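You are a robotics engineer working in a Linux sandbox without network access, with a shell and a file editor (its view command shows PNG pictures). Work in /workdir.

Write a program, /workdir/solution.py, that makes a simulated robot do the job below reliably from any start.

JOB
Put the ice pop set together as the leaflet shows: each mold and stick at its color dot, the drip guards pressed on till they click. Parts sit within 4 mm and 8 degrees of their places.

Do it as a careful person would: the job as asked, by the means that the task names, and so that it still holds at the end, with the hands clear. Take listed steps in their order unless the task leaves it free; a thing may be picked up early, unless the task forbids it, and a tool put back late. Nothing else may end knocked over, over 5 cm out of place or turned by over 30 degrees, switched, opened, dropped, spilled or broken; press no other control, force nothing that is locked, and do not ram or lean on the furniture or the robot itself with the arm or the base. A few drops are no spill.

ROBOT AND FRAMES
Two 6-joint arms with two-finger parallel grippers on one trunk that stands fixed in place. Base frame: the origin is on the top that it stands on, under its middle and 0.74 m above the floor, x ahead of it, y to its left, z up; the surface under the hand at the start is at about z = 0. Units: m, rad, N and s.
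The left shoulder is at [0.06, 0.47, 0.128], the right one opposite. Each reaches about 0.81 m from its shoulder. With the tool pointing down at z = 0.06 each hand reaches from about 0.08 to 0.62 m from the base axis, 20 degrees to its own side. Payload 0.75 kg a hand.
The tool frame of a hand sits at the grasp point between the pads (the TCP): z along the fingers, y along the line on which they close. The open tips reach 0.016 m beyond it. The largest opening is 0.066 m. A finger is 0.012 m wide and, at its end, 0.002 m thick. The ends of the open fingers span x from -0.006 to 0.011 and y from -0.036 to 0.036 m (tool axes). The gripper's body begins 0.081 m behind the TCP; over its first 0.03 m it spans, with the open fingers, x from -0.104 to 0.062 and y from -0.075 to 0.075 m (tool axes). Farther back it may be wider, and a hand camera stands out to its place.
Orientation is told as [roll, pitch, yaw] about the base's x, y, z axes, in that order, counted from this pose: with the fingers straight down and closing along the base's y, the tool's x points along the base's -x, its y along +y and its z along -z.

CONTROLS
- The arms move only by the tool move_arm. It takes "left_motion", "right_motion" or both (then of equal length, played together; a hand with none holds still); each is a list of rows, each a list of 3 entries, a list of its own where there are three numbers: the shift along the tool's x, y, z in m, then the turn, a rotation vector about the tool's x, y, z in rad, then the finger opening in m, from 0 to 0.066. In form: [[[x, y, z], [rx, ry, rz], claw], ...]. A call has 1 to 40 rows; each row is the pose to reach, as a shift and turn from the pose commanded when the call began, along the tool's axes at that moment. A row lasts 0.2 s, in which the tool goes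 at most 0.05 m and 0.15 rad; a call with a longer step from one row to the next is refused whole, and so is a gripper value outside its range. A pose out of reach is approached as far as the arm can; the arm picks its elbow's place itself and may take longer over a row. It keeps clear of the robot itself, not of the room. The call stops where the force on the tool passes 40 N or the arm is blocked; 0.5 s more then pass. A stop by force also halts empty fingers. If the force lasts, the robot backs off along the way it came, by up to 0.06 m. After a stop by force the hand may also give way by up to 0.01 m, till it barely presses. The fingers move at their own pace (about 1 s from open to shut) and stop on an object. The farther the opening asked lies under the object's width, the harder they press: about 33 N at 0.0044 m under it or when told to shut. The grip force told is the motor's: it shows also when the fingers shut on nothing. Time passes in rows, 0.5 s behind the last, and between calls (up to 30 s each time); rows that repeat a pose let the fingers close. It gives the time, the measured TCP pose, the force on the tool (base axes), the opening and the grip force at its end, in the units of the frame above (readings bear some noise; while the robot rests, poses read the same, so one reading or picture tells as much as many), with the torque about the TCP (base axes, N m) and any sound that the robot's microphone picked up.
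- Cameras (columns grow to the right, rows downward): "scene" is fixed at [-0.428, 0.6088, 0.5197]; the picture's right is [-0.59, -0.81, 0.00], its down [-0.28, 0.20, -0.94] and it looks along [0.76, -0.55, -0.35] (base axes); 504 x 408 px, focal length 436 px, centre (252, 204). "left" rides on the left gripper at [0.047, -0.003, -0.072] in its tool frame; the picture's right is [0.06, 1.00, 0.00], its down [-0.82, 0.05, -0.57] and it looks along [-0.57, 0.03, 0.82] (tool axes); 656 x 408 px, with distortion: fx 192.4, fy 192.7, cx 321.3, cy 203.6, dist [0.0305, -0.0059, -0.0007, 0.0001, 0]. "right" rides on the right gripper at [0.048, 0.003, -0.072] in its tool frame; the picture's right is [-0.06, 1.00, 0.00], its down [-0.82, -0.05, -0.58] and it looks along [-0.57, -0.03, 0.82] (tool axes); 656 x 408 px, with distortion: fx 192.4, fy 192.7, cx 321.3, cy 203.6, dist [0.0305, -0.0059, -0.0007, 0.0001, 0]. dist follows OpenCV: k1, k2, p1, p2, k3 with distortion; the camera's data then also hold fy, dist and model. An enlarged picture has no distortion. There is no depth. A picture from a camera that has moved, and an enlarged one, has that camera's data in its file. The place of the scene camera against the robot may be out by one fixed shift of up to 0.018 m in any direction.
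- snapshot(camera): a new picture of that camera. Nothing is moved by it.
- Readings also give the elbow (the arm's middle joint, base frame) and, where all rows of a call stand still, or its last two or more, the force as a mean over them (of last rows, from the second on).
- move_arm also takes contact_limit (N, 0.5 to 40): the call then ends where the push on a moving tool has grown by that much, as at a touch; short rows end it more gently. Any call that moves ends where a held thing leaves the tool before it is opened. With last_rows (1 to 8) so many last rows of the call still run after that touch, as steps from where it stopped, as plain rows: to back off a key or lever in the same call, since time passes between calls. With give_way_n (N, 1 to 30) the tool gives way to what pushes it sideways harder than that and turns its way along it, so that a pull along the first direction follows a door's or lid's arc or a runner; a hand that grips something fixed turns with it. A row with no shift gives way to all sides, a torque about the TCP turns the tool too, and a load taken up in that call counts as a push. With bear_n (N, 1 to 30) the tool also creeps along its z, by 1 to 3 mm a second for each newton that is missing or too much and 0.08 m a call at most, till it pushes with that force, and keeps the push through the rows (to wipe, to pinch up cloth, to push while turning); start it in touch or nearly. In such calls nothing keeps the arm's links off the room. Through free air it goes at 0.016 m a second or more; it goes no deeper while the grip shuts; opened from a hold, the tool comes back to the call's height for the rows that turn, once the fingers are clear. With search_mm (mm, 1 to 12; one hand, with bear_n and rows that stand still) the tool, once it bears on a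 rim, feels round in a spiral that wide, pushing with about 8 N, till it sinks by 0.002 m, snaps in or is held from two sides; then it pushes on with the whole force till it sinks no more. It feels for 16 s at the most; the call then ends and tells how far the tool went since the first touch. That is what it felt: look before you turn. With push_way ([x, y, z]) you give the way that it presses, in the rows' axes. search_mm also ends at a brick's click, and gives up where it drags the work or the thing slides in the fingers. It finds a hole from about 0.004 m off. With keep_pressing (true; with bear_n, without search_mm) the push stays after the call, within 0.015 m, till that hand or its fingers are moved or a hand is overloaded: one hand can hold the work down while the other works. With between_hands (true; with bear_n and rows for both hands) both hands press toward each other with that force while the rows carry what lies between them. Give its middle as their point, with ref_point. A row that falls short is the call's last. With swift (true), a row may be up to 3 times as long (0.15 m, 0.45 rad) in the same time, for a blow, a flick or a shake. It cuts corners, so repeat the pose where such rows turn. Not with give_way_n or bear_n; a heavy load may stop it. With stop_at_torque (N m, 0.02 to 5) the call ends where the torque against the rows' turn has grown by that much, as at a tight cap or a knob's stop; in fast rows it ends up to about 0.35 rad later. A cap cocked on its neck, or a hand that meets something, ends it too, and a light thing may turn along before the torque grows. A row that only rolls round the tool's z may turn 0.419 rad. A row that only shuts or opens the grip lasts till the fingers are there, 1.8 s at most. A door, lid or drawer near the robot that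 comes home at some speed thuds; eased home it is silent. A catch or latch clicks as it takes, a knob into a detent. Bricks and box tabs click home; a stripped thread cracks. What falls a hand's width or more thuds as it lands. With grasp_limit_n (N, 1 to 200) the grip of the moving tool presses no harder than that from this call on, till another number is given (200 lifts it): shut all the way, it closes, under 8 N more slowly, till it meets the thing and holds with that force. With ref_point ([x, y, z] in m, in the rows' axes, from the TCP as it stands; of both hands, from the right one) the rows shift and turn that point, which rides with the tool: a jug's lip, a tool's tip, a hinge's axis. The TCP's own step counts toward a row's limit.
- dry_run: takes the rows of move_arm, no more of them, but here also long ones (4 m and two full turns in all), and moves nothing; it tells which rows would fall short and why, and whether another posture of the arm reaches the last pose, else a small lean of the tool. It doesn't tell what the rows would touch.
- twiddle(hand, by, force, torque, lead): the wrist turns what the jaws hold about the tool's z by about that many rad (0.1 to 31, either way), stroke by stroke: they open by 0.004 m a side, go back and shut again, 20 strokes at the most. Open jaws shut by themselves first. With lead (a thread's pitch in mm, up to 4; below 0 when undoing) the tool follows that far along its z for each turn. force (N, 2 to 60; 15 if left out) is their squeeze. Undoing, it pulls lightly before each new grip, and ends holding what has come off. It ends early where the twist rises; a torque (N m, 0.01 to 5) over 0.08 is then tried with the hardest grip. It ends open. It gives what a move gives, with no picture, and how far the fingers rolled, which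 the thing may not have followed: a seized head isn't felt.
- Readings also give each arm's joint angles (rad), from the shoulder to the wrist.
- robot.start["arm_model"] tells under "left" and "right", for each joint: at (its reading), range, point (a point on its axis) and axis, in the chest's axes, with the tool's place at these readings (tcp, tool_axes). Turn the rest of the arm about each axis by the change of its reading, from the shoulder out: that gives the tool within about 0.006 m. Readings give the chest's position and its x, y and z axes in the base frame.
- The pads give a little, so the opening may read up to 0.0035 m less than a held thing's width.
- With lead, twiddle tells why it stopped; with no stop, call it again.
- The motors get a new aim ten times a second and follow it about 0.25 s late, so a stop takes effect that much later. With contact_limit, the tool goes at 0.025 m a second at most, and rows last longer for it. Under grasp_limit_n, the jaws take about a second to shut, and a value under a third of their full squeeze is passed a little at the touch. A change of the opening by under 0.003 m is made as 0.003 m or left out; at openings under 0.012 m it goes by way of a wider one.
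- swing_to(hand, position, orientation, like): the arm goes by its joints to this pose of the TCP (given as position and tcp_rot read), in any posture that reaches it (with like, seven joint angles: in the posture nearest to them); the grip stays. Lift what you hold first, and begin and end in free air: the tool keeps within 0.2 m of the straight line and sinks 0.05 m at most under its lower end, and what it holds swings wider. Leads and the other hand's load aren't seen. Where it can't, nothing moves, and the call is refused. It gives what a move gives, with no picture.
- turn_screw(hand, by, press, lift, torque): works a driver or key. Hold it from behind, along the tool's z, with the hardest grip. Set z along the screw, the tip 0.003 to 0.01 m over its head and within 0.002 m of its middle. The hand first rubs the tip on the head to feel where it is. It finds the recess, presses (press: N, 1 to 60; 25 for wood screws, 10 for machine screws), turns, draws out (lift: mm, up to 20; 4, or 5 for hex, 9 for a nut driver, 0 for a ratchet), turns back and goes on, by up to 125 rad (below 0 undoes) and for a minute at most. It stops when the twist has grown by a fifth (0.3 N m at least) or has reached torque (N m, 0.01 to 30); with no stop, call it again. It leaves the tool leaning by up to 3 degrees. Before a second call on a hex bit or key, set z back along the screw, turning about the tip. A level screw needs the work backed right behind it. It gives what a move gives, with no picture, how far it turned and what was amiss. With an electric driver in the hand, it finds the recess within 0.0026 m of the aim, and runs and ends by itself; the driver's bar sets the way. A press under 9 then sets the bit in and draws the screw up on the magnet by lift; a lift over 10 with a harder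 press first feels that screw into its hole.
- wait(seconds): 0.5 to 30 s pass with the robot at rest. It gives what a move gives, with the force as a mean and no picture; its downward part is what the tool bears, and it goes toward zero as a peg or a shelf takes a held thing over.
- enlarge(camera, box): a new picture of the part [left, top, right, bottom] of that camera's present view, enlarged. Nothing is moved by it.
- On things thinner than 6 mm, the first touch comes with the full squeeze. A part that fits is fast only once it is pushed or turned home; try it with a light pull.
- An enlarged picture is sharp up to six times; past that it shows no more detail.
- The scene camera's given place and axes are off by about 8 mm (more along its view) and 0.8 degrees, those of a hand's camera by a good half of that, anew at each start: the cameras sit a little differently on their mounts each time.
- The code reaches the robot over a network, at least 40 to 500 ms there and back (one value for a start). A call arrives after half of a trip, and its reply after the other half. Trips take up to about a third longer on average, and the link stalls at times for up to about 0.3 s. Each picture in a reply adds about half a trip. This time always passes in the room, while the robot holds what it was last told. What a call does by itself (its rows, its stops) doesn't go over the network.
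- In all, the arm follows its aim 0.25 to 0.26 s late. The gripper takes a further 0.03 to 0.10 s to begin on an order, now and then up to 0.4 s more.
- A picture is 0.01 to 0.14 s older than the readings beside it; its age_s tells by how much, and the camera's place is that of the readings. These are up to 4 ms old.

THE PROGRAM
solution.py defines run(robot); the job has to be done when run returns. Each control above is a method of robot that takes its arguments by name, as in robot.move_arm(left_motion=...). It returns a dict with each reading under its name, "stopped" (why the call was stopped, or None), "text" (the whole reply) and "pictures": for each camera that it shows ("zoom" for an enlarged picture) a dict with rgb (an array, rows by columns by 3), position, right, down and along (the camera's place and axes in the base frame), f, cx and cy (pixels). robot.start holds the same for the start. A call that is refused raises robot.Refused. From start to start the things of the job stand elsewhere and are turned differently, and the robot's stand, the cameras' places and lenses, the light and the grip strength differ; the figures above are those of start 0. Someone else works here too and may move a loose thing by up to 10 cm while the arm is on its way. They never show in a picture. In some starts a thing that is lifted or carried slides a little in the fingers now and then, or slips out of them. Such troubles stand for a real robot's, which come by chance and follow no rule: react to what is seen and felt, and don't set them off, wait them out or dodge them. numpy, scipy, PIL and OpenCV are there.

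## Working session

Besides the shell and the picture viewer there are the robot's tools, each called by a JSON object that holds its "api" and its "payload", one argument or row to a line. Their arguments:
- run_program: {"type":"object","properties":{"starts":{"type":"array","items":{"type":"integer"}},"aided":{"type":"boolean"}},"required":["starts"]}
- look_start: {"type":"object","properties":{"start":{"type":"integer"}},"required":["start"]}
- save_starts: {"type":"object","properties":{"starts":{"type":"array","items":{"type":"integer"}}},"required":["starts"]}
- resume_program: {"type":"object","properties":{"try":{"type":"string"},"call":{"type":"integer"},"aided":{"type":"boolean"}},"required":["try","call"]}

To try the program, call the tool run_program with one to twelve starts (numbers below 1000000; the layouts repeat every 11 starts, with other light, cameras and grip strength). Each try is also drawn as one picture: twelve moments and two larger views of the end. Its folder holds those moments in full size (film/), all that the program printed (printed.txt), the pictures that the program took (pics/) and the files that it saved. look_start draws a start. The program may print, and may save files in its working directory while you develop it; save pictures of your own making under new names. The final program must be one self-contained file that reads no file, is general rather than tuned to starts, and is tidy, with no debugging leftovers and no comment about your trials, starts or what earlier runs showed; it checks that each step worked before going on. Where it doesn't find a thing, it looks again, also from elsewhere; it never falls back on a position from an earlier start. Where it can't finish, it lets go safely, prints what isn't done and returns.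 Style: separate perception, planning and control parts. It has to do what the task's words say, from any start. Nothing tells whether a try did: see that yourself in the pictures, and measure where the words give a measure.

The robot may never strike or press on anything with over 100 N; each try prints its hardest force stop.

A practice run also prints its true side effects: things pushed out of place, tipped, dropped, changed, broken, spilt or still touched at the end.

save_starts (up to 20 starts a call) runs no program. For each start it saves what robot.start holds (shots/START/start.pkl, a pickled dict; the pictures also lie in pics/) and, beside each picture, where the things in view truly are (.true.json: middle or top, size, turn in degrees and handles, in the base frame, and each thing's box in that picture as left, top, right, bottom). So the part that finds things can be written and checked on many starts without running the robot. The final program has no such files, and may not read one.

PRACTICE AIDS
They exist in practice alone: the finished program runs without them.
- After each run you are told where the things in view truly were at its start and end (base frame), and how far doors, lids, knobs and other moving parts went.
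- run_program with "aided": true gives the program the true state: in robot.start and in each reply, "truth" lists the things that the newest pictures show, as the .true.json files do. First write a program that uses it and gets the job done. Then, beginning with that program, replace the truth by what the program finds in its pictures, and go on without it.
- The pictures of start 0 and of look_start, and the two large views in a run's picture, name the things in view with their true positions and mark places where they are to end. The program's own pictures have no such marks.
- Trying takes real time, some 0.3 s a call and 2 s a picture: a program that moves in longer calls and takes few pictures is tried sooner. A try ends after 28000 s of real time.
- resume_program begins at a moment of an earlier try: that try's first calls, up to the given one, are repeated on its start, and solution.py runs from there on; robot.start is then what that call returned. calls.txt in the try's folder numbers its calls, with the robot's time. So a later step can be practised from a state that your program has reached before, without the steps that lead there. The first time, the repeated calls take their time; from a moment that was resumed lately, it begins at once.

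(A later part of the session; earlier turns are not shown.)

```bash
cd /workdir; cat src/e_calibration.py src/e_scene.py
```

```text
class Calibration:
    """Where an arm truly is for its readings: offsets of its joints, of its camera's mount and of its base."""
    SPREAD = np.array([0.02, 0.02, 0.02, 0.05, 0.03, 0.03] + [0.005] * 3 + [0.008] * 3 + [0.003] * 3 + [0.006] * 3)

    def __init__(self, side, mount, palette, errors=np.zeros(18)):
        self.side, self.mount, self.palette = side, mount, palette
        self.adopt(errors)

    def adopt(self, errors):
        self.errors = errors
        self.base = shift(*SHOULDER[self.side]) @ from_twist(errors[12:]) @ shift(*-SHOULDER[self.side])
        self.eye = self.mount @ from_twist(errors[6:12])

    def links(self, joints):
        return [self.base @ pose for pose in link_poses(self.side, joints + self.errors[:6])]

    def tool(self, joints):
        return self.base @ tool_pose(self.side, joints + self.errors[:6])

    def camera(self, joints):
        return self.tool(joints) @ self.eye

    def joints(self, tool):
        return solve_joints(self.side, invert(self.base) @ tool) - self.errors[:6]

    def sensitivity(self, joints, stand):
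        """How the stand seems to shift and turn (in its own frame) for each error, then for a move on the table."""
        seen = invert(self.camera(joints)) @ stand
        changed = [Calibration(self.side, self.mount, None, self.errors + step).camera(joints) for step in 1e-5 * np.eye(18)]
        slopes = np.moveaxis(to_twist(invert(seen) @ invert(np.array(changed)) @ stand), 0, -1) / 1e-5
        return np.concatenate([slopes, np.broadcast_to(np.eye(6)[:, [0, 1, 5]], slopes.shape[:-1] + (3,))], -1)


class Sighting:
    """The stand as one view shows it: its pose in the camera's frame, and how firmly (in its own frame)."""
    NOISE = np.array([0.4 * MM, 0.4 * MM, 0.5 * MM, 0.003, 0.002, 0.002])

    def __init__(self, view, fit):
        rotation = np.kron(np.eye(2), fit.pose[:3, :3])
        doubt = np.linalg.inv(rotation.T @ fit.information @ rotation + np.eye(6)) + np.diag(self.NOISE ** 2)
        self.view, self.seen = view, invert(view.camera) @ fit.pose
        self.firmness, self.misfit = np.linalg.cholesky(np.linalg.inv(doubt)).T, 0.0


def calibrate(calibrations, sightings):
    """Finds the errors with which all sightings show the stand in one place on the table; returns that place."""
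    spread = np.concatenate([Calibration.SPREAD] * len(calibrations) + [np.full(3, 100)])
    stand = levelled(sightings[-1].view.camera @ sightings[-1].seen, STAND.half[Z])
    for tolerance in (np.inf, 30, 10, 5, 4, 4):
        errors = np.concatenate([calibration.errors for calibration in calibrations] + [np.zeros(3)])
        information, pull = np.diag(spread ** -2.0), -errors / spread ** 2
        for sighting in sightings:
            calibration, joints = sighting.view.calibration, sighting.view.joints
            miss = sighting.firmness @ to_twist(invert(stand) @ calibration.camera(joints) @ sighting.seen)
            slope = np.zeros((6, len(spread)))
            columns = np.r_[18 * calibrations.index(calibration) + np.arange(18), -3:0]
            slope[:, columns] = sighting.firmness @ calibration.sensitivity(joints, stand)
            sighting.misfit = length(miss)
            trust = 1 / (1 + (sighting.misfit / tolerance) ** 2)
            information, pull = information + trust * slope.T @ slope, pull + trust * slope.T @ miss
        *steps, (x, y, yaw) = np.split(np.linalg.solve(information, pull), 18 * np.arange(1, len(calibrations) + 1))
        for calibration, step in zip(calibrations, steps):
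            calibration.adopt(calibration.errors + step)
        stand = stand @ shift(x, y) @ turn(Z, yaw)
    return stand


def read_dots(stand, views):
    """The colour of the dot at each slot."""
    dots = place_points(stand, np.array([rounded_outline(0.004, 0.004, 0.004, 0.009) + (x, DOT_Y, 0) for x in SLOT_X]))
    labels = np.hstack([labels_at(view, view.labels, dots) for view in views])
    return max(itertools.permutations(COLOUR_NAMES), key=lambda order: (labels == np.array(order)[:, None]).sum())
CELL = 0.005
CELLS = np.stack(np.meshgrid(np.arange(-0.5, 0.9, CELL), np.arange(-0.9, 0.9, CELL), 0.0, indexing="ij"), -1)[:, :, 0]
FARTHEST = 0.6
TALLEST = 0.27


def without_specks(mask, size):
    """The part of a mask of cells that a disc of this size can sweep."""
    disc = cv2.getStructuringElement(cv2.MORPH_ELLIPSE, (round(size / CELL) | 1,) * 2)
    return cv2.morphologyEx(mask.astype(np.uint8), cv2.MORPH_OPEN, disc) > 0


def signed_distance(mask):
    return CELL * (ndimage.distance_transform_edt(~mask) - ndimage.distance_transform_edt(mask))


def large_patches(mask, area):
    patches, count = ndimage.label(mask)
    return [patches == index for index in 1 + np.flatnonzero(np.bincount(patches.ravel())[1:] * CELL ** 2 > area)]


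def cells_under(blocks, margin):
    under = np.zeros(CELLS.shape[:2], bool)
    for block in blocks:
        near = length(CELLS[..., :2] - block.pose[:2, 3]) < length(block.half) + margin
        under[near] |= block.distance(CELLS[near] + (0, 0, block.pose[Z, 3])) < margin
    return under


def cells_shown(view, cells):
    return view.locate(cells)[2] & (length(cells - view.camera[:3, 3]) < FARTHEST)


class Ground:
    """A map of the table: how far it reaches, where it is bare, where boards lie and where something tall may stand."""

    def __init__(self, views, parts):
        labels = np.array([labels_at(view, unexplained(view, parts), CELLS) * cells_shown(view, CELLS) for view in views])
        seen, table, wood = (labels > DARK).sum(0), (labels == TABLE).sum(0), (labels == WOOD).sum(0)
        feet = cells_under([block for block in FIXED_BLOCKS if block.pose[Z, 3] < 0.05], 0.0)
        surely = np.any([feet] + large_patches(without_specks(table > 0.6 * seen, 0.03), 0.015), 0)
        top, whole = np.zeros((2, *feet.shape), np.uint8)
        outline = cv2.convexHull(np.argwhere(surely.T).astype(np.int32))
        cv2.fillConvexPoly(top, outline, 1)
        cv2.fillConvexPoly(whole, cv2.boxPoints(cv2.minAreaRect(outline)).round().astype(np.int32), 1)
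        self.inward = -signed_distance(top > 0)
        bare, wooden = (table > 0.3 * seen) & (self.inward > 0), (wood > 0.3 * seen) & (self.inward > 0)
        self.boards = [block for patch in large_patches(without_specks(wooden, 0.01), 0.012) for block in self.board(patch)]
        known = bare | wooden | cells_under([block for part in parts for block in part.blocks()] + self.boards, 0.008)
        self.bare = signed_distance(~bare | cells_under(self.boards, 0.0) | feet)
        self.tall = signed_distance(without_specks(~known & (whole > 0) & (signed_distance(feet) > 0.03), 0.035)) - 0.01
        self.open = ~without_specks(~known, 0.13) & (self.inward > 0) & ~feet

    @staticmethod
    def board(patch):
        """The blocks of the board that a wooden patch of cells shows."""
        centre, size, angle = cv2.minAreaRect(CELLS[patch][:, :2].astype(np.float32))
        pose, half = shift(*centre) @ turn(Z, (angle + 90 * (size[X] > size[Y])) * DEG), np.sort(size) / 2
        holders = MOLD_HOLDERS if length(half - MOLD_BOARD_HALF) < min(0.02, length(half - STICK_BOARD_HALF)) else []
        return [Block(pose, (*half, BOARD_TOP), 0.01)] + [Block(pose @ holder, MOLD_HOLDER_HALF) for holder in holders]

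    def gaps(self, points):
        """How far the points are from anything tall and from walls, which may stand a little beyond the table."""
        index = np.clip(((points[..., :2] - CELLS[0, 0, :2]) / CELL + 0.5).astype(int), 0, np.array(CELLS.shape[:2]) - 1)
        row, column = index[..., 0], index[..., 1]
        return np.minimum(self.inward[row, column] + 0.07, np.maximum(self.tall[row, column], points[..., Z] - TALLEST))


class Scene:
    """What is known of the table and of the parts on it."""

    def __init__(self):
        self.parts, self.dots, self.clicked = [], (), set()
        self.ground, self.first_seen, self.riders = None, [], []

    @property
    def stand(self):
        return next((part for part in self.parts if part.shape is STAND), None)

    def others(self, *parts):
        return [part for part in self.parts if part not in parts]

    def blocks(self, *without):
        """The obstacles on the table; a stick that was first seen upright stands in a holder."""
        holders = [Block(shift(*part.pose[:2, 3], STICK_HOLDER_HALF[Z]) @ turn(Z, heading_of(part.pose)), STICK_HOLDER_HALF)
                   for part in self.first_seen if in_holder(part.shape, part.pose)]
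        return self.ground.boards + holders + [block for part in self.others(*without) for block in part.blocks()]

    def colour(self, shape, slot):
        return WHITE if shape is GUARD else self.dots[slot]

    def missing(self, shape):
        """The colours of the parts of this shape whose place is not known."""
        colours = [self.colour(shape, slot) for slot in range(len(self.dots))]
        for part in self.parts:
            if part.shape is shape:
                colours.remove(part.colour)
        return colours

    def seated(self, shape, slot):
        """The part of this shape that sits at a slot, if any does."""
        return next((part for part in self.parts if part.shape is shape and (part.slot == slot or shape is STAND)), None)

    def seat(self, shape, slot):
        """The pose that a part is to have at a slot, or None while its base is not there."""
        base = self.seated(STEPS[shape].base, slot)
        return None if base is None else base.pose @ seat_on_base(shape, slot)

    def open_seats(self, shape):
        """For each slot that is ready for a part of this shape: the pose that it is to have."""
        return {slot: self.seat(shape, slot) for slot in range(len(self.dots))
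                if self.seated(STEPS[shape].base, slot) and not self.seated(shape, slot)}

    def borne_by(self, base):
        """The seated parts that rest on a part, directly or not."""
        above = list(STEPS)[[STAND, *STEPS].index(base.shape):]
        return [part for part in self.parts
                if part.slot is not None and part.shape in above and (part.slot == base.slot or base.shape is STAND)]

    def move(self, part, pose):
        """Takes in a new pose of a part. What is fixed stays level, and what it bears moves along."""
        change = (levelled(pose, part.pose[Z, 3]) if part.fixed else pose) @ invert(part.pose)
        for moved in [part] + self.borne_by(part):
            moved.pose = change @ moved.pose

    def forget(self, part):
        borne = self.borne_by(part)
        if part.shape is STAND:
            self.riders = [replace(rider, pose=invert(part.pose) @ rider.pose) for rider in borne]
        self.parts = self.others(part, *borne)

    def add(self, part):
        """Takes in a part; if it is where it belongs, it counts as seated from now on."""
        part.slot = None
        if part.shape is STAND:
            part.pose = levelled(part.pose, STAND.half[Z])
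            self.parts += [replace(rider, pose=part.pose @ rider.pose) for rider in self.riders]
        else:
            for slot, seat in self.open_seats(part.shape).items():
                if part.colour == self.colour(part.shape, slot) and sits(part.pose, seat, 4 * MM, 6 * DEG):
                    part.slot, part.pose = slot, levelled(part.pose, seat[Z, 3])
        self.parts.append(part)

    def supports(self, shape, near=(0, 0), within=np.inf):
        """The points on which a part of this shape may rest."""
        points = [CELLS[self.ground.open]]
        if shape is not STAND:
            points += [CELLS[cells_under([block], 0.0) & self.ground.open] + (0, 0, block.pose[Z, 3] + block.half[Z])
                       for block in self.blocks() if block.pose[Z, Z] > 0.99]
            points += [seat[:3, 3] + rounded_outline(0.001, 0.001, 0.001, -shape.half[Z]) for seat in self.open_seats(shape).values()]
        points = np.vstack(points)
        return points[length(points[:, :2] - near[:2]) < within]

    def free_spots(self, near, count):
        """Bare places with room round them, the nearest first."""
        spots = CELLS[(self.ground.bare > 0.045) & ~cells_under(self.blocks(), 0.055)]
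        spots, chosen = spots[np.argsort(length(spots - near))], []
        while len(spots) and len(chosen) < count:
            chosen.append(spots[0])
            spots = spots[length(spots - spots[0]) > 0.06]
        return np.reshape(chosen, (-1, 3))


def sits(pose, seat, distance, angle):
    """Whether a part is this near to a pose, either way round."""
    distances, angles = apart(pose, seat @ turn(Z, np.array([0, np.pi])))
    return distances[0] < distance and angles.min() < angle
```

```bash
cd /workdir; cat src/f_planning.py
```

```text
# ---------------------------------------------------------------------------------------------------------------------
# Planning
# ---------------------------------------------------------------------------------------------------------------------

AMPLE = 0.03  # a gap that counts as plenty
OVER_PARTS = 0.145  # a height that clears whatever part stands on the table
APPROACH = 0.045  # the straight stretch before a grip and after a release
HOVER = 0.014  # the height over its entry from which a part goes straight down
PAD = shift(0.003, 0, 0.008)  # the middle of the pads in the tool's frame
TIPS = shift(0.0035, 0, 0.016)
PRESS_OPENING = 0.01
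OPEN_HAND = hand_spheres(WIDEST)
OPEN_FINGERS = OPEN_HAND[(OPEN_HAND[:, Z] > -0.1) & (np.abs(OPEN_HAND[:, Y]) > 0.034), :3]


def lowest_point(tools, spheres):
    return (tools[..., Z, :3] @ spheres[:, :3].T - spheres[:, 3]).min(-1) + tools[..., Z, 3]


class Surroundings:
    """What one arm has to keep clear of. Its hand, with what that holds, is given as spheres in the tool's frame."""

    def __init__(self, calibration, blocks, ground):
        self.calibration, self.ground = calibration, ground
        self.blocks = FIXED_BLOCKS + list(blocks)

    def block_gaps(self, points, radii, blocks=None):
        """For each row of spheres the least gap to the table or a block, up to what counts as ample."""
        radii = np.broadcast_to(radii, points.shape[:-1]).ravel()
        flat = points.reshape(-1, 3)
        gaps = np.minimum(flat[:, Z] - radii, AMPLE) if blocks is None else np.full(len(flat), AMPLE)
        lowest = np.argsort(flat[:, Z])
        x, y, z = flat[lowest].T.copy()
        for block in blocks or self.blocks:
            centre, extent = block.pose[:3, 3], np.abs(block.pose[:3, :3]) @ block.half + radii.max(initial=0) + AMPLE
            below = slice(np.searchsorted(z, centre[Z] + extent[Z]))
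            near = lowest[below][(np.abs(x[below] - centre[X]) < extent[X]) & (np.abs(y[below] - centre[Y]) < extent[Y])]
            gaps[near] = np.minimum(gaps[near], block.distance(flat[near]) - radii[near])
        return gaps.reshape(points.shape[:-1]).min(-1)

    def clearance(self, joints, spheres):
        """The least gap of arm and hand in each of these postures."""
        gaps = [np.zeros(0)]
        for first in range(0, joints.size // 6, 500):
            _, upper, fore, _, _, _, tool = self.calibration.links(joints.reshape(-1, 6)[first:first + 500])
            arm = np.concatenate([place_points(upper, np.linspace((0, 0, 0.2), (0, 0, 0.3), 3)),
                                  place_points(fore, np.linspace((0, 0, 0), (FOREARM, 0, 0), 8))], 1)
            hand = place_points(tool, spheres[:, :3])
            body = place_points(invert(fore) @ tool, BODY_POINTS[BODY_POINTS[:, Z] > -0.14])
            body[..., X] -= np.clip(body[..., X], 0, FOREARM)
            gaps.append(np.min([self.block_gaps(hand, spheres[:, 3]), self.block_gaps(arm, 0.045),
                                2 * self.block_gaps(place_points(tool, OPEN_FINGERS), 0.0, KEEP_OUT),
                                (self.ground.gaps(hand) - spheres[:, 3]).min(-1), 2 * (length(body).min(-1) - 0.035)], 0))
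        return np.concatenate(gaps).reshape(joints.shape[:-1])

    def postures(self, tools, gap):
        """The joint angles for those of the tool poses that the open hand can take, high over the parts."""
        joints = self.calibration.joints(tools[lowest_point(tools, OPEN_HAND) > OVER_PARTS])
        joints = joints[joint_room(joints) > 0.1]
        return joints[self.clearance(joints, OPEN_HAND) > gap]

    def drawbacks(self, way, spheres, costs):
        """Adds to the costs how awkward it is to visit these tool poses in turn; infinite where it cannot be done."""
        tools = np.stack(np.broadcast_arrays(*way), -3)
        lean = np.arccos(np.clip(-tools[..., 0, Z, Z], -1, 1))
        costs = np.where(lean < 70 * DEG, costs + 0.6 * lean, np.inf)
        able = np.isfinite(costs)
        joints = self.calibration.joints(tools[able])
        room = joint_room(joints).min(-1)
        fine = (room > 0.05) & (np.ptp(joints, axis=1).max(-1) < 1.2) & (lowest_point(tools[able][:, 0], spheres) > 0)
        gaps = np.zeros(len(joints))
        gaps[fine] = self.clearance(joints[fine], spheres).min(-1)
        costs[able] += np.where(gaps > 0.3 * MM, 200 * np.maximum(0.005 - gaps, 0) + 20 * np.maximum(0.015 - gaps, 0)
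                                + 3 * np.maximum(0.3 - room, 0), np.inf)
        return costs

    def route(self, start, goal, spheres):
        """Joint angles that lead from one posture to another and keep clear, by way of a third if need be; else None."""
        path = self.arch(start, goal, spheres, 80)
        if path is None:
            stops = high_postures(self)
            for stop in stops[np.argsort(length(stops - start) + length(stops - goal))][:60:4]:
                legs = [self.arch(start, stop, spheres, 12), self.arch(stop, goal, spheres, 12)]
                if legs[0] is not None and legs[1] is not None:
                    return np.vstack(legs)
        return path

    def arch(self, start, goal, spheres, attempts):
        """An arch of joint angles between two postures that keeps clear, and over the parts if it can; else None."""
        ends = np.array([start, goal])
        tools = self.calibration.tool(ends)
        motion = jacobian(self.calibration.side, ends) * np.array([1, 1, 1, 0.15, 0.15, 0.15])[:, None]
        spread = np.swapaxes(motion, 1, 2) @ np.linalg.inv(motion @ np.swapaxes(motion, 1, 2) + 0.002 * np.eye(6))
        share = np.linspace(0, 1, 14 + int(np.abs(goal - start).max() / 0.06))[:, None]
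        end_gaps, end_heights = self.clearance(ends, spheres) - 2 * MM, lowest_point(tools, spheres) - 0.01
        wanted = np.minimum((end_gaps + 0.05 * np.hstack([share, 1 - share])).min(1), 0.02)
        random, options = np.random.default_rng(0), []
        for attempt in range(attempts):
            rise = np.zeros((2, 6))
            rise[:, Z] = 0.04 * attempt if attempt < 8 else random.uniform(0, 0.35, 2)
            if attempt >= 8:
                rise[:, :2] = random.normal(0, 0.0014 * attempt, (2, 2))
            inner = np.clip(ends + (spread @ rise[..., None])[..., 0], JOINT_LOW + 0.03, JOINT_HIGH - 0.03)
            path = ((1 - share) ** 3 * start + 3 * share * (1 - share) ** 2 * inner[0]
                    + 3 * share ** 2 * (1 - share) * inner[1] + share ** 3 * goal)
            along, gaps = self.calibration.tool(path), self.clearance(path, spheres)
            heights = np.minimum((end_heights + 0.7 * length(along[:, None, :2, 3] - tools[:, :2, 3])).min(1), OVER_PARTS)
            if gaps.min() > min(0, *end_gaps) and joint_room(path).min() > min(0, *joint_room(ends) - 0.05):
                options.append((max(0, *wanted - gaps) + 0.2 * max(0, *heights - lowest_point(along, spheres)), path))
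            if options and min(flaw for flaw, _ in options) <= 2e-4 * max(attempt - 7, 0):
                break
        return min(options, key=lambda option: option[0])[1] if options else None


def arm_blocks(calibration, joints):
    """An arm at rest as obstacles for the other one."""
    shoulder, upper, fore, _, wrist, _, tool = calibration.links(joints)
    bend = (upper @ shift(0, 0, UPPER_ARM[Z] + 0.03))[:3, 3]
    return [Block.rod(shoulder[:3, 3], bend, 0.06), Block.rod(fore[:3, 3], wrist[:3, 3], 0.06),
            Block(tool @ shift(-0.028, 0, -0.115), (0.11, 0.1, 0.14))]


def high_postures(around):
    """Postures with the hand pointing down from over everything, spread over the arm's half of the table."""
    outward = np.sign(SHOULDER[around.calibration.side][Y])
    x, y, roll = combinations(np.arange(-0.2, 0.55, 0.075), outward * np.arange(0, 0.7, 0.075), np.arange(8) * 45 * DEG)
    return around.postures(shift(x, y, TALLEST + 0.045) @ turn(Z, roll) @ POINTING_DOWN, 0.02)


def home_posture(around):
    """Where an arm waits out of the way of the other."""
    postures = high_postures(around)
    aside = length(around.calibration.tool(postures)[:, :2, 3] - SHOULDER[around.calibration.side][:2] - (0.2, 0))
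    return postures[np.argmin(aside + 0.02 * np.abs(postures[:, 5]))]


def survey_postures(around, present, sample, views, focus):
    """The postures whose views add much to the views so far, the best first; a sample view tells what they show."""
    cells = CELLS[::5, ::5][around.ground.inward[::5, ::5] > -0.08]
    reaches = {side: length(cells[:, :2] - SHOULDER[side][:2]) for side in SIDES}
    reach = reaches[around.calibration.side]
    cells = cells[(reach > 0.11) & (reach < 0.65) & (reach <= np.min(list(reaches.values()), 0))]
    times = sum((cells_shown(view, cells) for view in views), np.zeros(len(cells)))
    worth = np.maximum(1 - 0.65 * times, 0) * (5 * CELL) ** 2
    if focus is not None:
        worth *= 1 + 10 * np.exp(-(length(cells[:, :2] - focus[:2]) / 0.15) ** 2)
    postures = high_postures(around)
    gains = cells_shown(sample, place_points(sample.camera @ invert(around.calibration.camera(postures)), cells)) @ worth
    order = np.argsort(-gains / (3 + np.abs(postures - present).max(1)))
    return postures[order[gains[order] > 0.008]]


def viewing_postures(around, target, distances):
    """Postures all round that have a point in that part of the hand camera's picture which the fingers leave free."""
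    distance, lean, heading, roll = combinations(distances, np.array([0, 20, 38, 52]) * DEG, np.arange(8) * 45 * DEG,
                                                 np.arange(12) * 30 * DEG)
    tools = (shift(*target) @ turn(Z, heading) @ turn(Y, lean) @ turn(Z, roll - heading) @ POINTING_DOWN
             @ shift(-0.03, 0, -distance))
    return around.postures(tools[(lean > 0) | (heading == 0)], 0.02)


def calibration_postures(around, stand, count):
    """The postures whose views of the stand together tell the most about the arm's errors."""
    postures = viewing_postures(around, stand[:3, 3], (0.17, 0.23, 0.29))
    slopes = around.calibration.sensitivity(postures, stand) / Sighting.NOISE[:, None]
    gains, chosen = np.swapaxes(slopes, 1, 2) @ slopes, []
    information = np.diag(np.r_[Calibration.SPREAD, 0.01, 0.01, 0.05] ** -2.0)
    for _ in range(min(count, len(postures))):
        best = np.argmax(np.linalg.slogdet(information + gains)[1])
        information, gains[best] = information + gains[best], 0
        chosen.append(postures[best])
    return chosen


def inspection_postures(around, present, spot, views):
    """Postures with a close and free view of a spot from another side than these views, the best first."""
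    postures = viewing_postures(around, spot, max(OVER_PARTS + 0.02 - spot[Z], 0.1) + np.array([0, 0.035, 0.07]))
    if not len(postures):
        return postures
    rays = around.calibration.camera(postures)[:, :3, 3] - spot
    blocked = around.block_gaps(spot + rays[:, None] * np.linspace(0.2, 1, 12)[:, None], 0.0) < 0.01
    alike = sum(unit(rays) @ unit(view.camera[:3, 3] - spot) > np.cos(30 * DEG) for view in views)
    return postures[np.argsort(0.3 * np.abs(postures - present).max(1) + 6 * length(rays) + 2 * blocked + 3 * alike)]


def grasps_of(shape):
    """For each of the two ways across a part: its width, tool poses in its frame, and their costs."""
    step, sets = STEPS[shape], []
    height, aside, setback, lean, flip = combinations(step.grips, step.asides, step.setbacks, np.array(step.leans) * DEG, (0, np.pi))
    blocks = Part(shape, WHITE, np.eye(4)).blocks()
    for across, heading, cost in ((X, np.pi / 2, 0.0), (Y, 0.0, step.wide_cost)):
        poses = (turn(Z, heading + flip) @ shift(aside * shape.half[1 - across], 0, height) @ turn(Y, -lean)
                 @ POINTING_DOWN @ invert(PAD) @ shift(z=-setback))
        body = place_points(poses, BODY_POINTS).reshape(-1, 3)
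        tips = place_points(poses @ TIPS, np.outer((-0.005, 0, 0.005), (1, 0, 0))).reshape(-1, 3)
        body_gap, tip_gap = [np.min([block.distance(points) for block in blocks], 0).reshape(len(poses), -1).min(1)
                             for points in (body, tips)]
        free = (body_gap > 0.012) & ((tip_gap < -0.0028) | (setback < 0.004))
        costs = cost + np.abs(aside) + 50 * setback + 20 * (step.grips[0] - height) + 0.3 * np.maximum(-np.sin(lean), 0)
        sets.append((2 * shape.half[across], poses[free], costs[free]))
    return sets


GRASPS = {shape: grasps_of(shape) for shape in STEPS}


def opening_for(width):
    return min(width + 0.012, WIDEST)


def lookout(shape, depth, tool):
    """The tool's pose from which the camera shows both the held part and where it is to go."""
    aside, above = STEPS[shape].lookout
    return shift(z=depth + above) @ tool @ shift(-aside)


@dataclass
class Place:
    """Where a part can be let go: on a base at a slot or, without a base, on the table."""
    offset: np.ndarray
    base: Part = None
    depth: float = 0.0
    drop: float = 0.0

    @property
    def pose(self):
        return self.offset if self.base is None else self.base.pose @ self.offset


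@dataclass
class Transfer:
    """A part's way toward a slot in one hand: straight there, or to a rest on the table."""
    part: Part
    slot: int
    side: str
    width: float
    grasp: np.ndarray
    rest: Place
    cost: float
    attempts: int = 0


class Planner:
    """Chooses arms, grips and places."""
    EASY = 3.0  # a cost up to which no other way is sought
    DETOUR = 1.0
    DEAD_END = 12.0  # the cost of a rest from which no single transfer leads on

    def __init__(self, scene, calibrations):
        self.scene, self.calibrations, self.homes = scene, calibrations, {}
        self.random, self.troubles = np.random.default_rng(0), 0

    def surroundings(self, side, *without, other_joints=None):
        other = SIDES[1 - SIDES.index(side)]
        other_arm = arm_blocks(self.calibrations[other], self.homes[other] if other_joints is None else other_joints)
        return Surroundings(self.calibrations[side], self.scene.blocks(*without) + other_arm, self.scene.ground)

    def whim(self, costs):
        """Varies the costs after troubles, so that the same thing is not tried over and over."""
        return costs + self.random.uniform(0, 0.3 * min(self.troubles, 4), np.shape(costs))

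    def seats(self, shape, slot):
        step, base = STEPS[shape], self.scene.seated(STEPS[shape].base, slot)
        return [Place(seat_on_base(shape, slot) @ shift(z=drop) @ turn(Z, flip), base, step.depth - drop, drop)
                for drop in step.drops for flip in (0, np.pi) if base]

    def rests(self, shape, near, way):
        axis, angle = way
        return [Place(shift(*spot) @ turn(Z, heading * DEG) @ shape.resting(turn(axis, angle * DEG)))
                for spot in self.scene.free_spots(near, 8) for heading in range(0, 360, 30)]

    def pick_costs(self, side, part, poses, width, grasps, costs):
        """The costs of gripping a part in each of the poses (rows) with each of the grasps (columns)."""
        tools = poses[:, None] @ grasps
        way = [tools, tools @ shift(z=-APPROACH), shift(z=STEPS[part.shape].lift) @ tools]
        return self.surroundings(side, part).drawbacks(way, hand_spheres(opening_for(width)), costs)

    def put_costs(self, side, part, places, width, grasps, costs):
        """The costs of setting a part down in each of the places (rows) with each of the grasps (columns)."""
        tools = np.array([place.pose for place in places])[:, None] @ grasps
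        depths, drops = np.array([[(place.depth, place.drop)] for place in places]).transpose(2, 0, 1)
        way = [tools, tools @ shift(z=-APPROACH), shift(z=depths + HOVER) @ tools, lookout(part.shape, depths, tools)]
        return self.surroundings(side, part).drawbacks(way, hand_spheres(opening_for(width)), costs + 40 * drops)

    def legs(self, part, slot):
        """For each arm and way across the part: the grasps with their costs where it lies and at its seat."""
        for side, (width, grasps, costs) in itertools.product(SIDES, GRASPS[part.shape]):
            yield (side, width, grasps, self.pick_costs(side, part, part.pose[None], width, grasps, self.whim(costs))[0],
                   self.put_costs(side, part, self.seats(part.shape, slot), width, grasps, costs).min(0))

    def direct(self, part, slot):
        options = []
        for side, width, grasps, pick, put in self.legs(part, slot):
            best = np.argmin(pick + put)
            options.append(Transfer(part, slot, side, width, grasps[best], None, pick[best] + put[best]))
        return min(options, key=lambda option: option.cost)

    def detour(self, part, slot):
        """The first half of the best way by a rest on the table."""
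        legs, options = list(self.legs(part, slot)), []
        for way in STEPS[part.shape].rests:
            rests = self.rests(part.shape, (part.pose[:3, 3] + self.scene.seat(part.shape, slot)[:3, 3]) / 2, way)
            if not rests or any(option.cost < self.DEAD_END / 2 for option in options):
                break
            poses = np.array([rest.pose for rest in rests])
            onward = self.DEAD_END - 2 * poses[:, Z, Z]
            for side, width, grasps, _, put in legs:
                best = np.argsort(put)[:16]
                onward = np.minimum(onward, self.pick_costs(side, part, poses, width, grasps[best], put[best]).min(1))
            for side, width, grasps, pick, _ in legs:
                best = np.argsort(pick)[:40]
                costs = self.put_costs(side, part, rests, width, grasps[best], pick[best] + self.DETOUR + onward[:, None] / 2)
                row, column = np.unravel_index(np.argmin(costs), costs.shape)
                options.append(Transfer(part, slot, side, width, grasps[best[column]], rests[row], costs[row, column]))
        return options

    def next_transfer(self, shape):
        """The most awkward of the easy transfers, as it would only get harder; failing that the best of all, or None."""
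        tasks = [[(part, slot) for part in self.scene.parts
                  if part.shape is shape and part.colour == self.scene.colour(shape, slot) and not part.fixed]
                 for slot in self.scene.open_seats(shape)]
        options = [min((self.direct(*task) for task in choices), key=lambda option: option.cost)
                   for choices in tasks if choices]
        if any(option.cost < self.EASY for option in options):
            return max((option for option in options if option.cost < self.EASY), key=lambda option: option.cost)
        for task in itertools.chain(*tasks):
            options += self.detour(*task)
            if min(option.cost for option in options) < self.DEAD_END / 2:
                break
        return min((option for option in options if np.isfinite(option.cost)), key=lambda option: option.cost, default=None)

    def place_for(self, transfer, seat_allowed):
        """The best place for a held part, as it sits in the hand: its seat, the planned rest or any other; or None."""
        part = transfer.part
        choices = [self.seats(part.shape, transfer.slot)] if seat_allowed and transfer.rest is None else []
        choices += [[transfer.rest]] if transfer.rest else []
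        choices = itertools.chain(choices, (self.rests(part.shape, self.scene.stand.pose[:3, 3], way)
                                            for way in STEPS[part.shape].rests))
        for places in filter(None, choices):
            costs = self.put_costs(transfer.side, part, places, transfer.width, transfer.grasp[None], 0.0)[:, 0]
            if np.isfinite(costs.min()):
                return places[np.argmin(costs)]
        return None

    def press(self, guard, handy):
        """An arm and a pose of its tool in the guard's frame with the fingertips on the guard's floor, or None."""
        heading, lean = combinations(np.arange(4) * np.pi / 2, np.array([0, -12, 12, -24, 24]) * DEG)
        poses = (shift(z=TRAY_FLOOR + 0.0065 * np.abs(np.sin(lean))) @ turn(Z, heading) @ turn(Y, lean)
                 @ POINTING_DOWN @ invert(TIPS))
        way = [guard.pose @ poses, shift(z=APPROACH) @ guard.pose @ poses]
        costs = np.array([self.surroundings(side, guard).drawbacks(way, hand_spheres(PRESS_OPENING),
                                                                   self.whim(np.abs(lean) + 0.4 * (side != handy)))
                          for side in SIDES])
        side, best = np.unravel_index(np.argmin(costs), costs.shape)
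        return (SIDES[side], poses[best]) if np.isfinite(costs.min()) else None
```

```bash
cd /workdir; cat src/h_control.py
```

```text
# ---------------------------------------------------------------------------------------------------------------------
# Control
# ---------------------------------------------------------------------------------------------------------------------


class Trouble(Exception):
    """A step did not work out."""


class NoWay(Trouble):
    """An arm cannot get to a posture."""


class Play:
    """Learns how far each joint's aim has to lead the joint, against its sag and against its friction.

    A joint's lead is: a local bias + a constant + sag * load + heading * (friction + growth * |load|).
    """

    def __init__(self, side):
        self.side = side
        self.terms = np.zeros((6, 5))
        self.terms[:, 1:] = 1e-3 * np.array([(0, 0, 2.7, 0), (-3, -3.4, 9, 1.4), (-4, 0, 5.5, 0),
                                             (0, -13, 1.5, 0), (0, -2, 2, 0), (0, 0, 3, 0)])
        spread = np.array([[1, 2, 0, 1, 0], [3, 5, 1, 4, 0.6], [2, 5, 1, 3, 0.6],
                           [1, 2, 2, 1, 0], [2, 3, 2, 2, 0], [1, 2, 0, 2, 0]]) * 1e-3
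        self.doubt = spread[:, :, None] ** 2 * np.eye(5)
        self.noise = np.array([0.7, 1.5, 1.5, 1, 1.5, 1]) * 1e-3

    def factors(self, joints, heading):
        load = gravity_load(self.side, joints)
        return np.stack(np.broadcast_arrays(1.0, 1.0, load, heading, heading * np.abs(load)), -1)

    def lead(self, joints, heading):
        return (self.factors(joints, heading) * self.terms).sum(-1)

    def learn(self, joints, heading, miss, travel):
        """Takes in by how much the joints missed their goal at the end of a move."""
        fading = np.exp(-travel / 0.5)
        self.terms[:, 0] *= fading
        self.doubt[:, 0, :] *= fading
        self.doubt[:, :, 0] *= fading
        self.doubt[:, 0, 0] += self.noise ** 2 * (2 * (1 - fading ** 2) + 0.3)
        factors = self.factors(joints, heading)
        for joint in np.flatnonzero(heading):
            link = self.doubt[joint] @ factors[joint]
            expected = factors[joint] @ link + self.noise[joint] ** 2
            gain = link / max(expected, miss[joint] ** 2 / 6)
            self.terms[joint] += gain * miss[joint]
            self.doubt[joint] -= np.outer(gain, link)


class Link:
    """The calls to the robot and its newest readings."""

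    def __init__(self, robot):
        self.robot, self.readings = robot, robot.start

    def call(self, name, **arguments):
        reply = getattr(self.robot, name)(**arguments)
        if "left_position" in reply:
            self.readings = reply
        return reply


class Arm:
    """Moves one arm by its joint angles as they read."""
    STIFFNESS = np.array([300, 400, 300, 80, 90, 50])

    def __init__(self, link, side):
        self.link, self.side, self.play = link, side, Play(side)
        mount = invert(self.read_pose()) @ camera_pose(link.readings["pictures"][side])
        self.calibration = Calibration(side, mount, Palette())
        self.opening, self.aim, self.heading, self.snaps = WIDEST, None, np.zeros(6), 0

    def read(self, name):
        return np.array(self.link.readings[f"{self.side}_{name}"])

    def read_pose(self):
        return make_pose(Rotation.from_euler("xyz", self.read("tcp_rot")).as_matrix(), self.read("position")) @ POINTING_DOWN

    def joints(self):
        """The joint readings, which are rounded, refined by the reading of the tool's pose."""
        joints = self.read("joint angles")[[0, 1, 3, 4, 5, 6]] * JOINT_SIGNS[self.side]
        read, tool, weights = self.read_pose(), tool_pose(self.side, joints), np.array([5, 5, 5, 1, 1, 1])
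        motion = jacobian(self.side, joints) * weights[:, None]
        miss = np.r_[read[:3, 3] - tool[:3, 3], to_twist(read @ invert(tool))[3:]] * weights
        return joints + np.linalg.solve(motion.T @ motion + np.eye(6), motion.T @ miss)

    def tool(self):
        return self.calibration.tool(self.joints())

    def anchor(self):
        """Sets the commanded pose, from which all rows count, to a known one that holds the arm where it is."""
        joints = self.joints()
        self.aim, self.heading = tool_pose(self.side, joints + self.play.lead(joints, 0)), np.zeros(6)
        angles = Rotation.from_matrix((self.aim @ POINTING_DOWN)[:3, :3]).as_euler("xyz")
        try:
            self.link.call("swing_to", hand=self.side, position=self.aim[:3, 3].tolist(), orientation=angles.tolist(),
                           like=self.read("joint angles").tolist())
        except self.link.robot.Refused:
            self.aim = self.read_pose()

    def send(self, aims):
        """Plays a row for each of these joint aims."""
        if self.aim is None:
            self.anchor()
        poses = [self.aim]
        for pose in tool_pose(self.side, aims):
            distance, angle = apart(poses[-1], pose)
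            count = 1 + int(max(distance / 0.047, angle / 0.14))
            poses.extend(blend(poses[-1], pose, np.arange(1, count + 1) / count))
        for first in range(1, len(poses), 40):
            twists = to_twist(invert(self.aim) @ np.array(poses[first:first + 40]))
            rows = [[twist[:3].tolist(), twist[3:].tolist(), self.opening] for twist in twists]
            reply = self.link.call("move_arm", **{f"{self.side}_motion": rows})
            self.aim = self.aim @ from_twist(twists[-1])
            self.snaps += any(sound in str(reply.get("heard")) for sound in ("snap", "click"))
            if reply["stopped"] or "short by" in reply["text"]:
                self.aim = None
                raise Trouble(f"the {self.side} arm stopped: {reply['stopped'] or 'out of reach'}")

    def follow(self, path, step=0.035, free=True, onward=False):
        """Follows joint angles, about a step a row, to a halt.

        In free air it learns from how it ends. If it is to go onward, the aims stay against the joints' friction.
        """
        start = self.joints()
        path = np.vstack([start, path])
        tools = tool_pose(self.side, path)
        distance, angle = apart(tools[:-1], tools[1:])
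        progress = np.concatenate([[0], np.cumsum(np.maximum(distance / step, angle / min(0.125, 6 * step)) + 1e-9)])
        pace = np.cumsum([0.6] + [1] * int(progress[-1]) + [0.5, 0.15])
        goals = np.stack([np.interp(pace / pace[-1] * progress[-1], progress, angles) for angles in path.T], -1)
        goals, here, headings = np.vstack([goals] + 2 * [goals[-1]]), start, [self.heading]
        for goal in goals:
            moves = np.abs(goal - here) > 4e-4
            headings.append(np.where(moves, np.sign(goal - here), headings[-1]))
            here = np.where(moves, goal, here)
        aims = goals + self.play.lead(goals, np.array(headings[1:]))
        self.send(aims if onward else np.vstack([aims, goals[-1] + self.play.lead(goals[-1], 0)]))
        self.heading = headings[-1] * onward
        if free:
            self.play.learn(goals[-1], headings[-1], goals[-1] - self.joints(), length(goals[-1] - start))

    def glide(self, tool, step=0.008, free=True, onward=True):
        """Takes the tool straight to a pose."""
        distance, angle = apart(self.tool(), tool)
        path = self.calibration.joints(blend(self.tool(), tool, np.linspace(0, 1, 2 + int(max(distance / 0.005, angle / 0.03)))))
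        if joint_room(path).min() < -0.02 or np.abs(np.diff(path, axis=0)).max() > 0.3:
            raise Trouble(f"the {self.side} arm cannot reach that far")
        self.follow(path[1:], step, free, onward)

    def line_up(self, tool, point):
        """Takes the tool down to just over a pose, till a point of its frame is well in line."""
        for gap in (HOVER, 0.01, 0.007, 0.005, 0.0038, 0.0028):
            self.glide(shift(z=gap) @ tool)
            if gap < 0.006 and length((place_points(self.tool(), point[None]) - place_points(tool, point[None]))[0, :2]) < 0.45 * MM:
                break

    def lower(self, tool, depth):
        """Takes the tool down the last stretch to a pose; it must not lag behind."""
        for height in sorted({max(depth - 0.005, 0), max(depth - 0.015, 0), 0}, reverse=True):
            self.glide(shift(z=height) @ tool, step=0.004, free=False)
            if self.tool()[Z, 3] - tool[Z, 3] - height > 0.003:
                raise Trouble("the part does not go in")

    def press(self, most):
        """Presses the fingertips straight down, harder and harder, till something snaps; tells whether it did."""
        joints, snaps = self.joints(), self.snaps
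        tips = (tool_pose(self.side, joints) @ TIPS)[:3, 3]
        leverage, aim = jacobian(self.side, joints, tips)[:3].T, joints + self.play.lead(joints, self.heading)
        push = np.zeros(3)
        while self.snaps == snaps and self.read("wrist_force")[Z] < most and push[Z] > -2 * most:
            drift = (tool_pose(self.side, self.joints()) @ TIPS)[:3, 3] - tips
            push -= (*np.clip(500 * drift[:2], -2, 2), np.clip(0.4 * (most - self.read("wrist_force")[Z]), 1.5, 8))
            self.send(np.array([aim + leverage @ push / self.STIFFNESS] * 2))
        return self.snaps > snaps

    def grip(self, opening):
        self.opening = float(opening)
        self.link.call("move_arm", **{f"{self.side}_motion": [[[0, 0, 0], [0, 0, 0], self.opening]]})

    def look(self, box=NEAR_BOX):
        reply = self.link.call("enlarge", camera=self.side, box=list(box))
        return View(reply["pictures"]["zoom"], self.calibration, self.joints(), float(self.read("opening")))


class Arms:
    """Both arms: one is out at a time, while the other waits at its home."""

    def __init__(self, robot):
        link = Link(robot)
        self.by_side = {side: Arm(link, side) for side in SIDES}
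        self.scene, self.carried = Scene(), None
        self.planner = Planner(self.scene, {arm.side: arm.calibration for arm in self})

    def __iter__(self):
        return iter(self.by_side.values())

    def other(self, arm):
        return next(other for other in self if other is not arm)

    def holds(self, arm):
        return self.carried is not None and self.carried.side == arm.side

    def move(self, arm, joints, opening=WIDEST):
        """Takes an arm to a posture, clear of everything; empty fingers open as told."""
        if self.holds(arm):
            part = self.carried.part
            load = Part(part.shape, part.colour, invert(self.carried.grasp)).spheres()
            spheres = np.vstack([hand_spheres(self.carried.width), load])
        else:
            spheres, arm.opening = hand_spheres(opening), opening
        around = self.planner.surroundings(arm.side, other_joints=self.other(arm).joints())
        path = around.route(arm.joints(), joints, spheres) if joint_room(joints) > 0 else None
        if path is None:
            raise NoWay(f"the {arm.side} arm has no free way")
        arm.follow(path)

    def park(self, arm):
        if np.abs(arm.joints() - self.planner.homes[arm.side]).max() > 0.1:
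            self.move(arm, self.planner.homes[arm.side])

    def go(self, arm, joints, opening=WIDEST):
        self.park(self.other(arm))
        self.move(arm, joints, opening)

    def go_to_any(self, arm, postures):
        """Takes an arm to the first of these postures that it can get to; tells whether there was one."""
        for _ in range(4):
            if len(postures):
                try:
                    self.go(arm, postures[0])
                    return True
                except NoWay:
                    postures = postures[np.abs(postures - postures[0])[:, :3].max(1) > 0.4]
        return False
```

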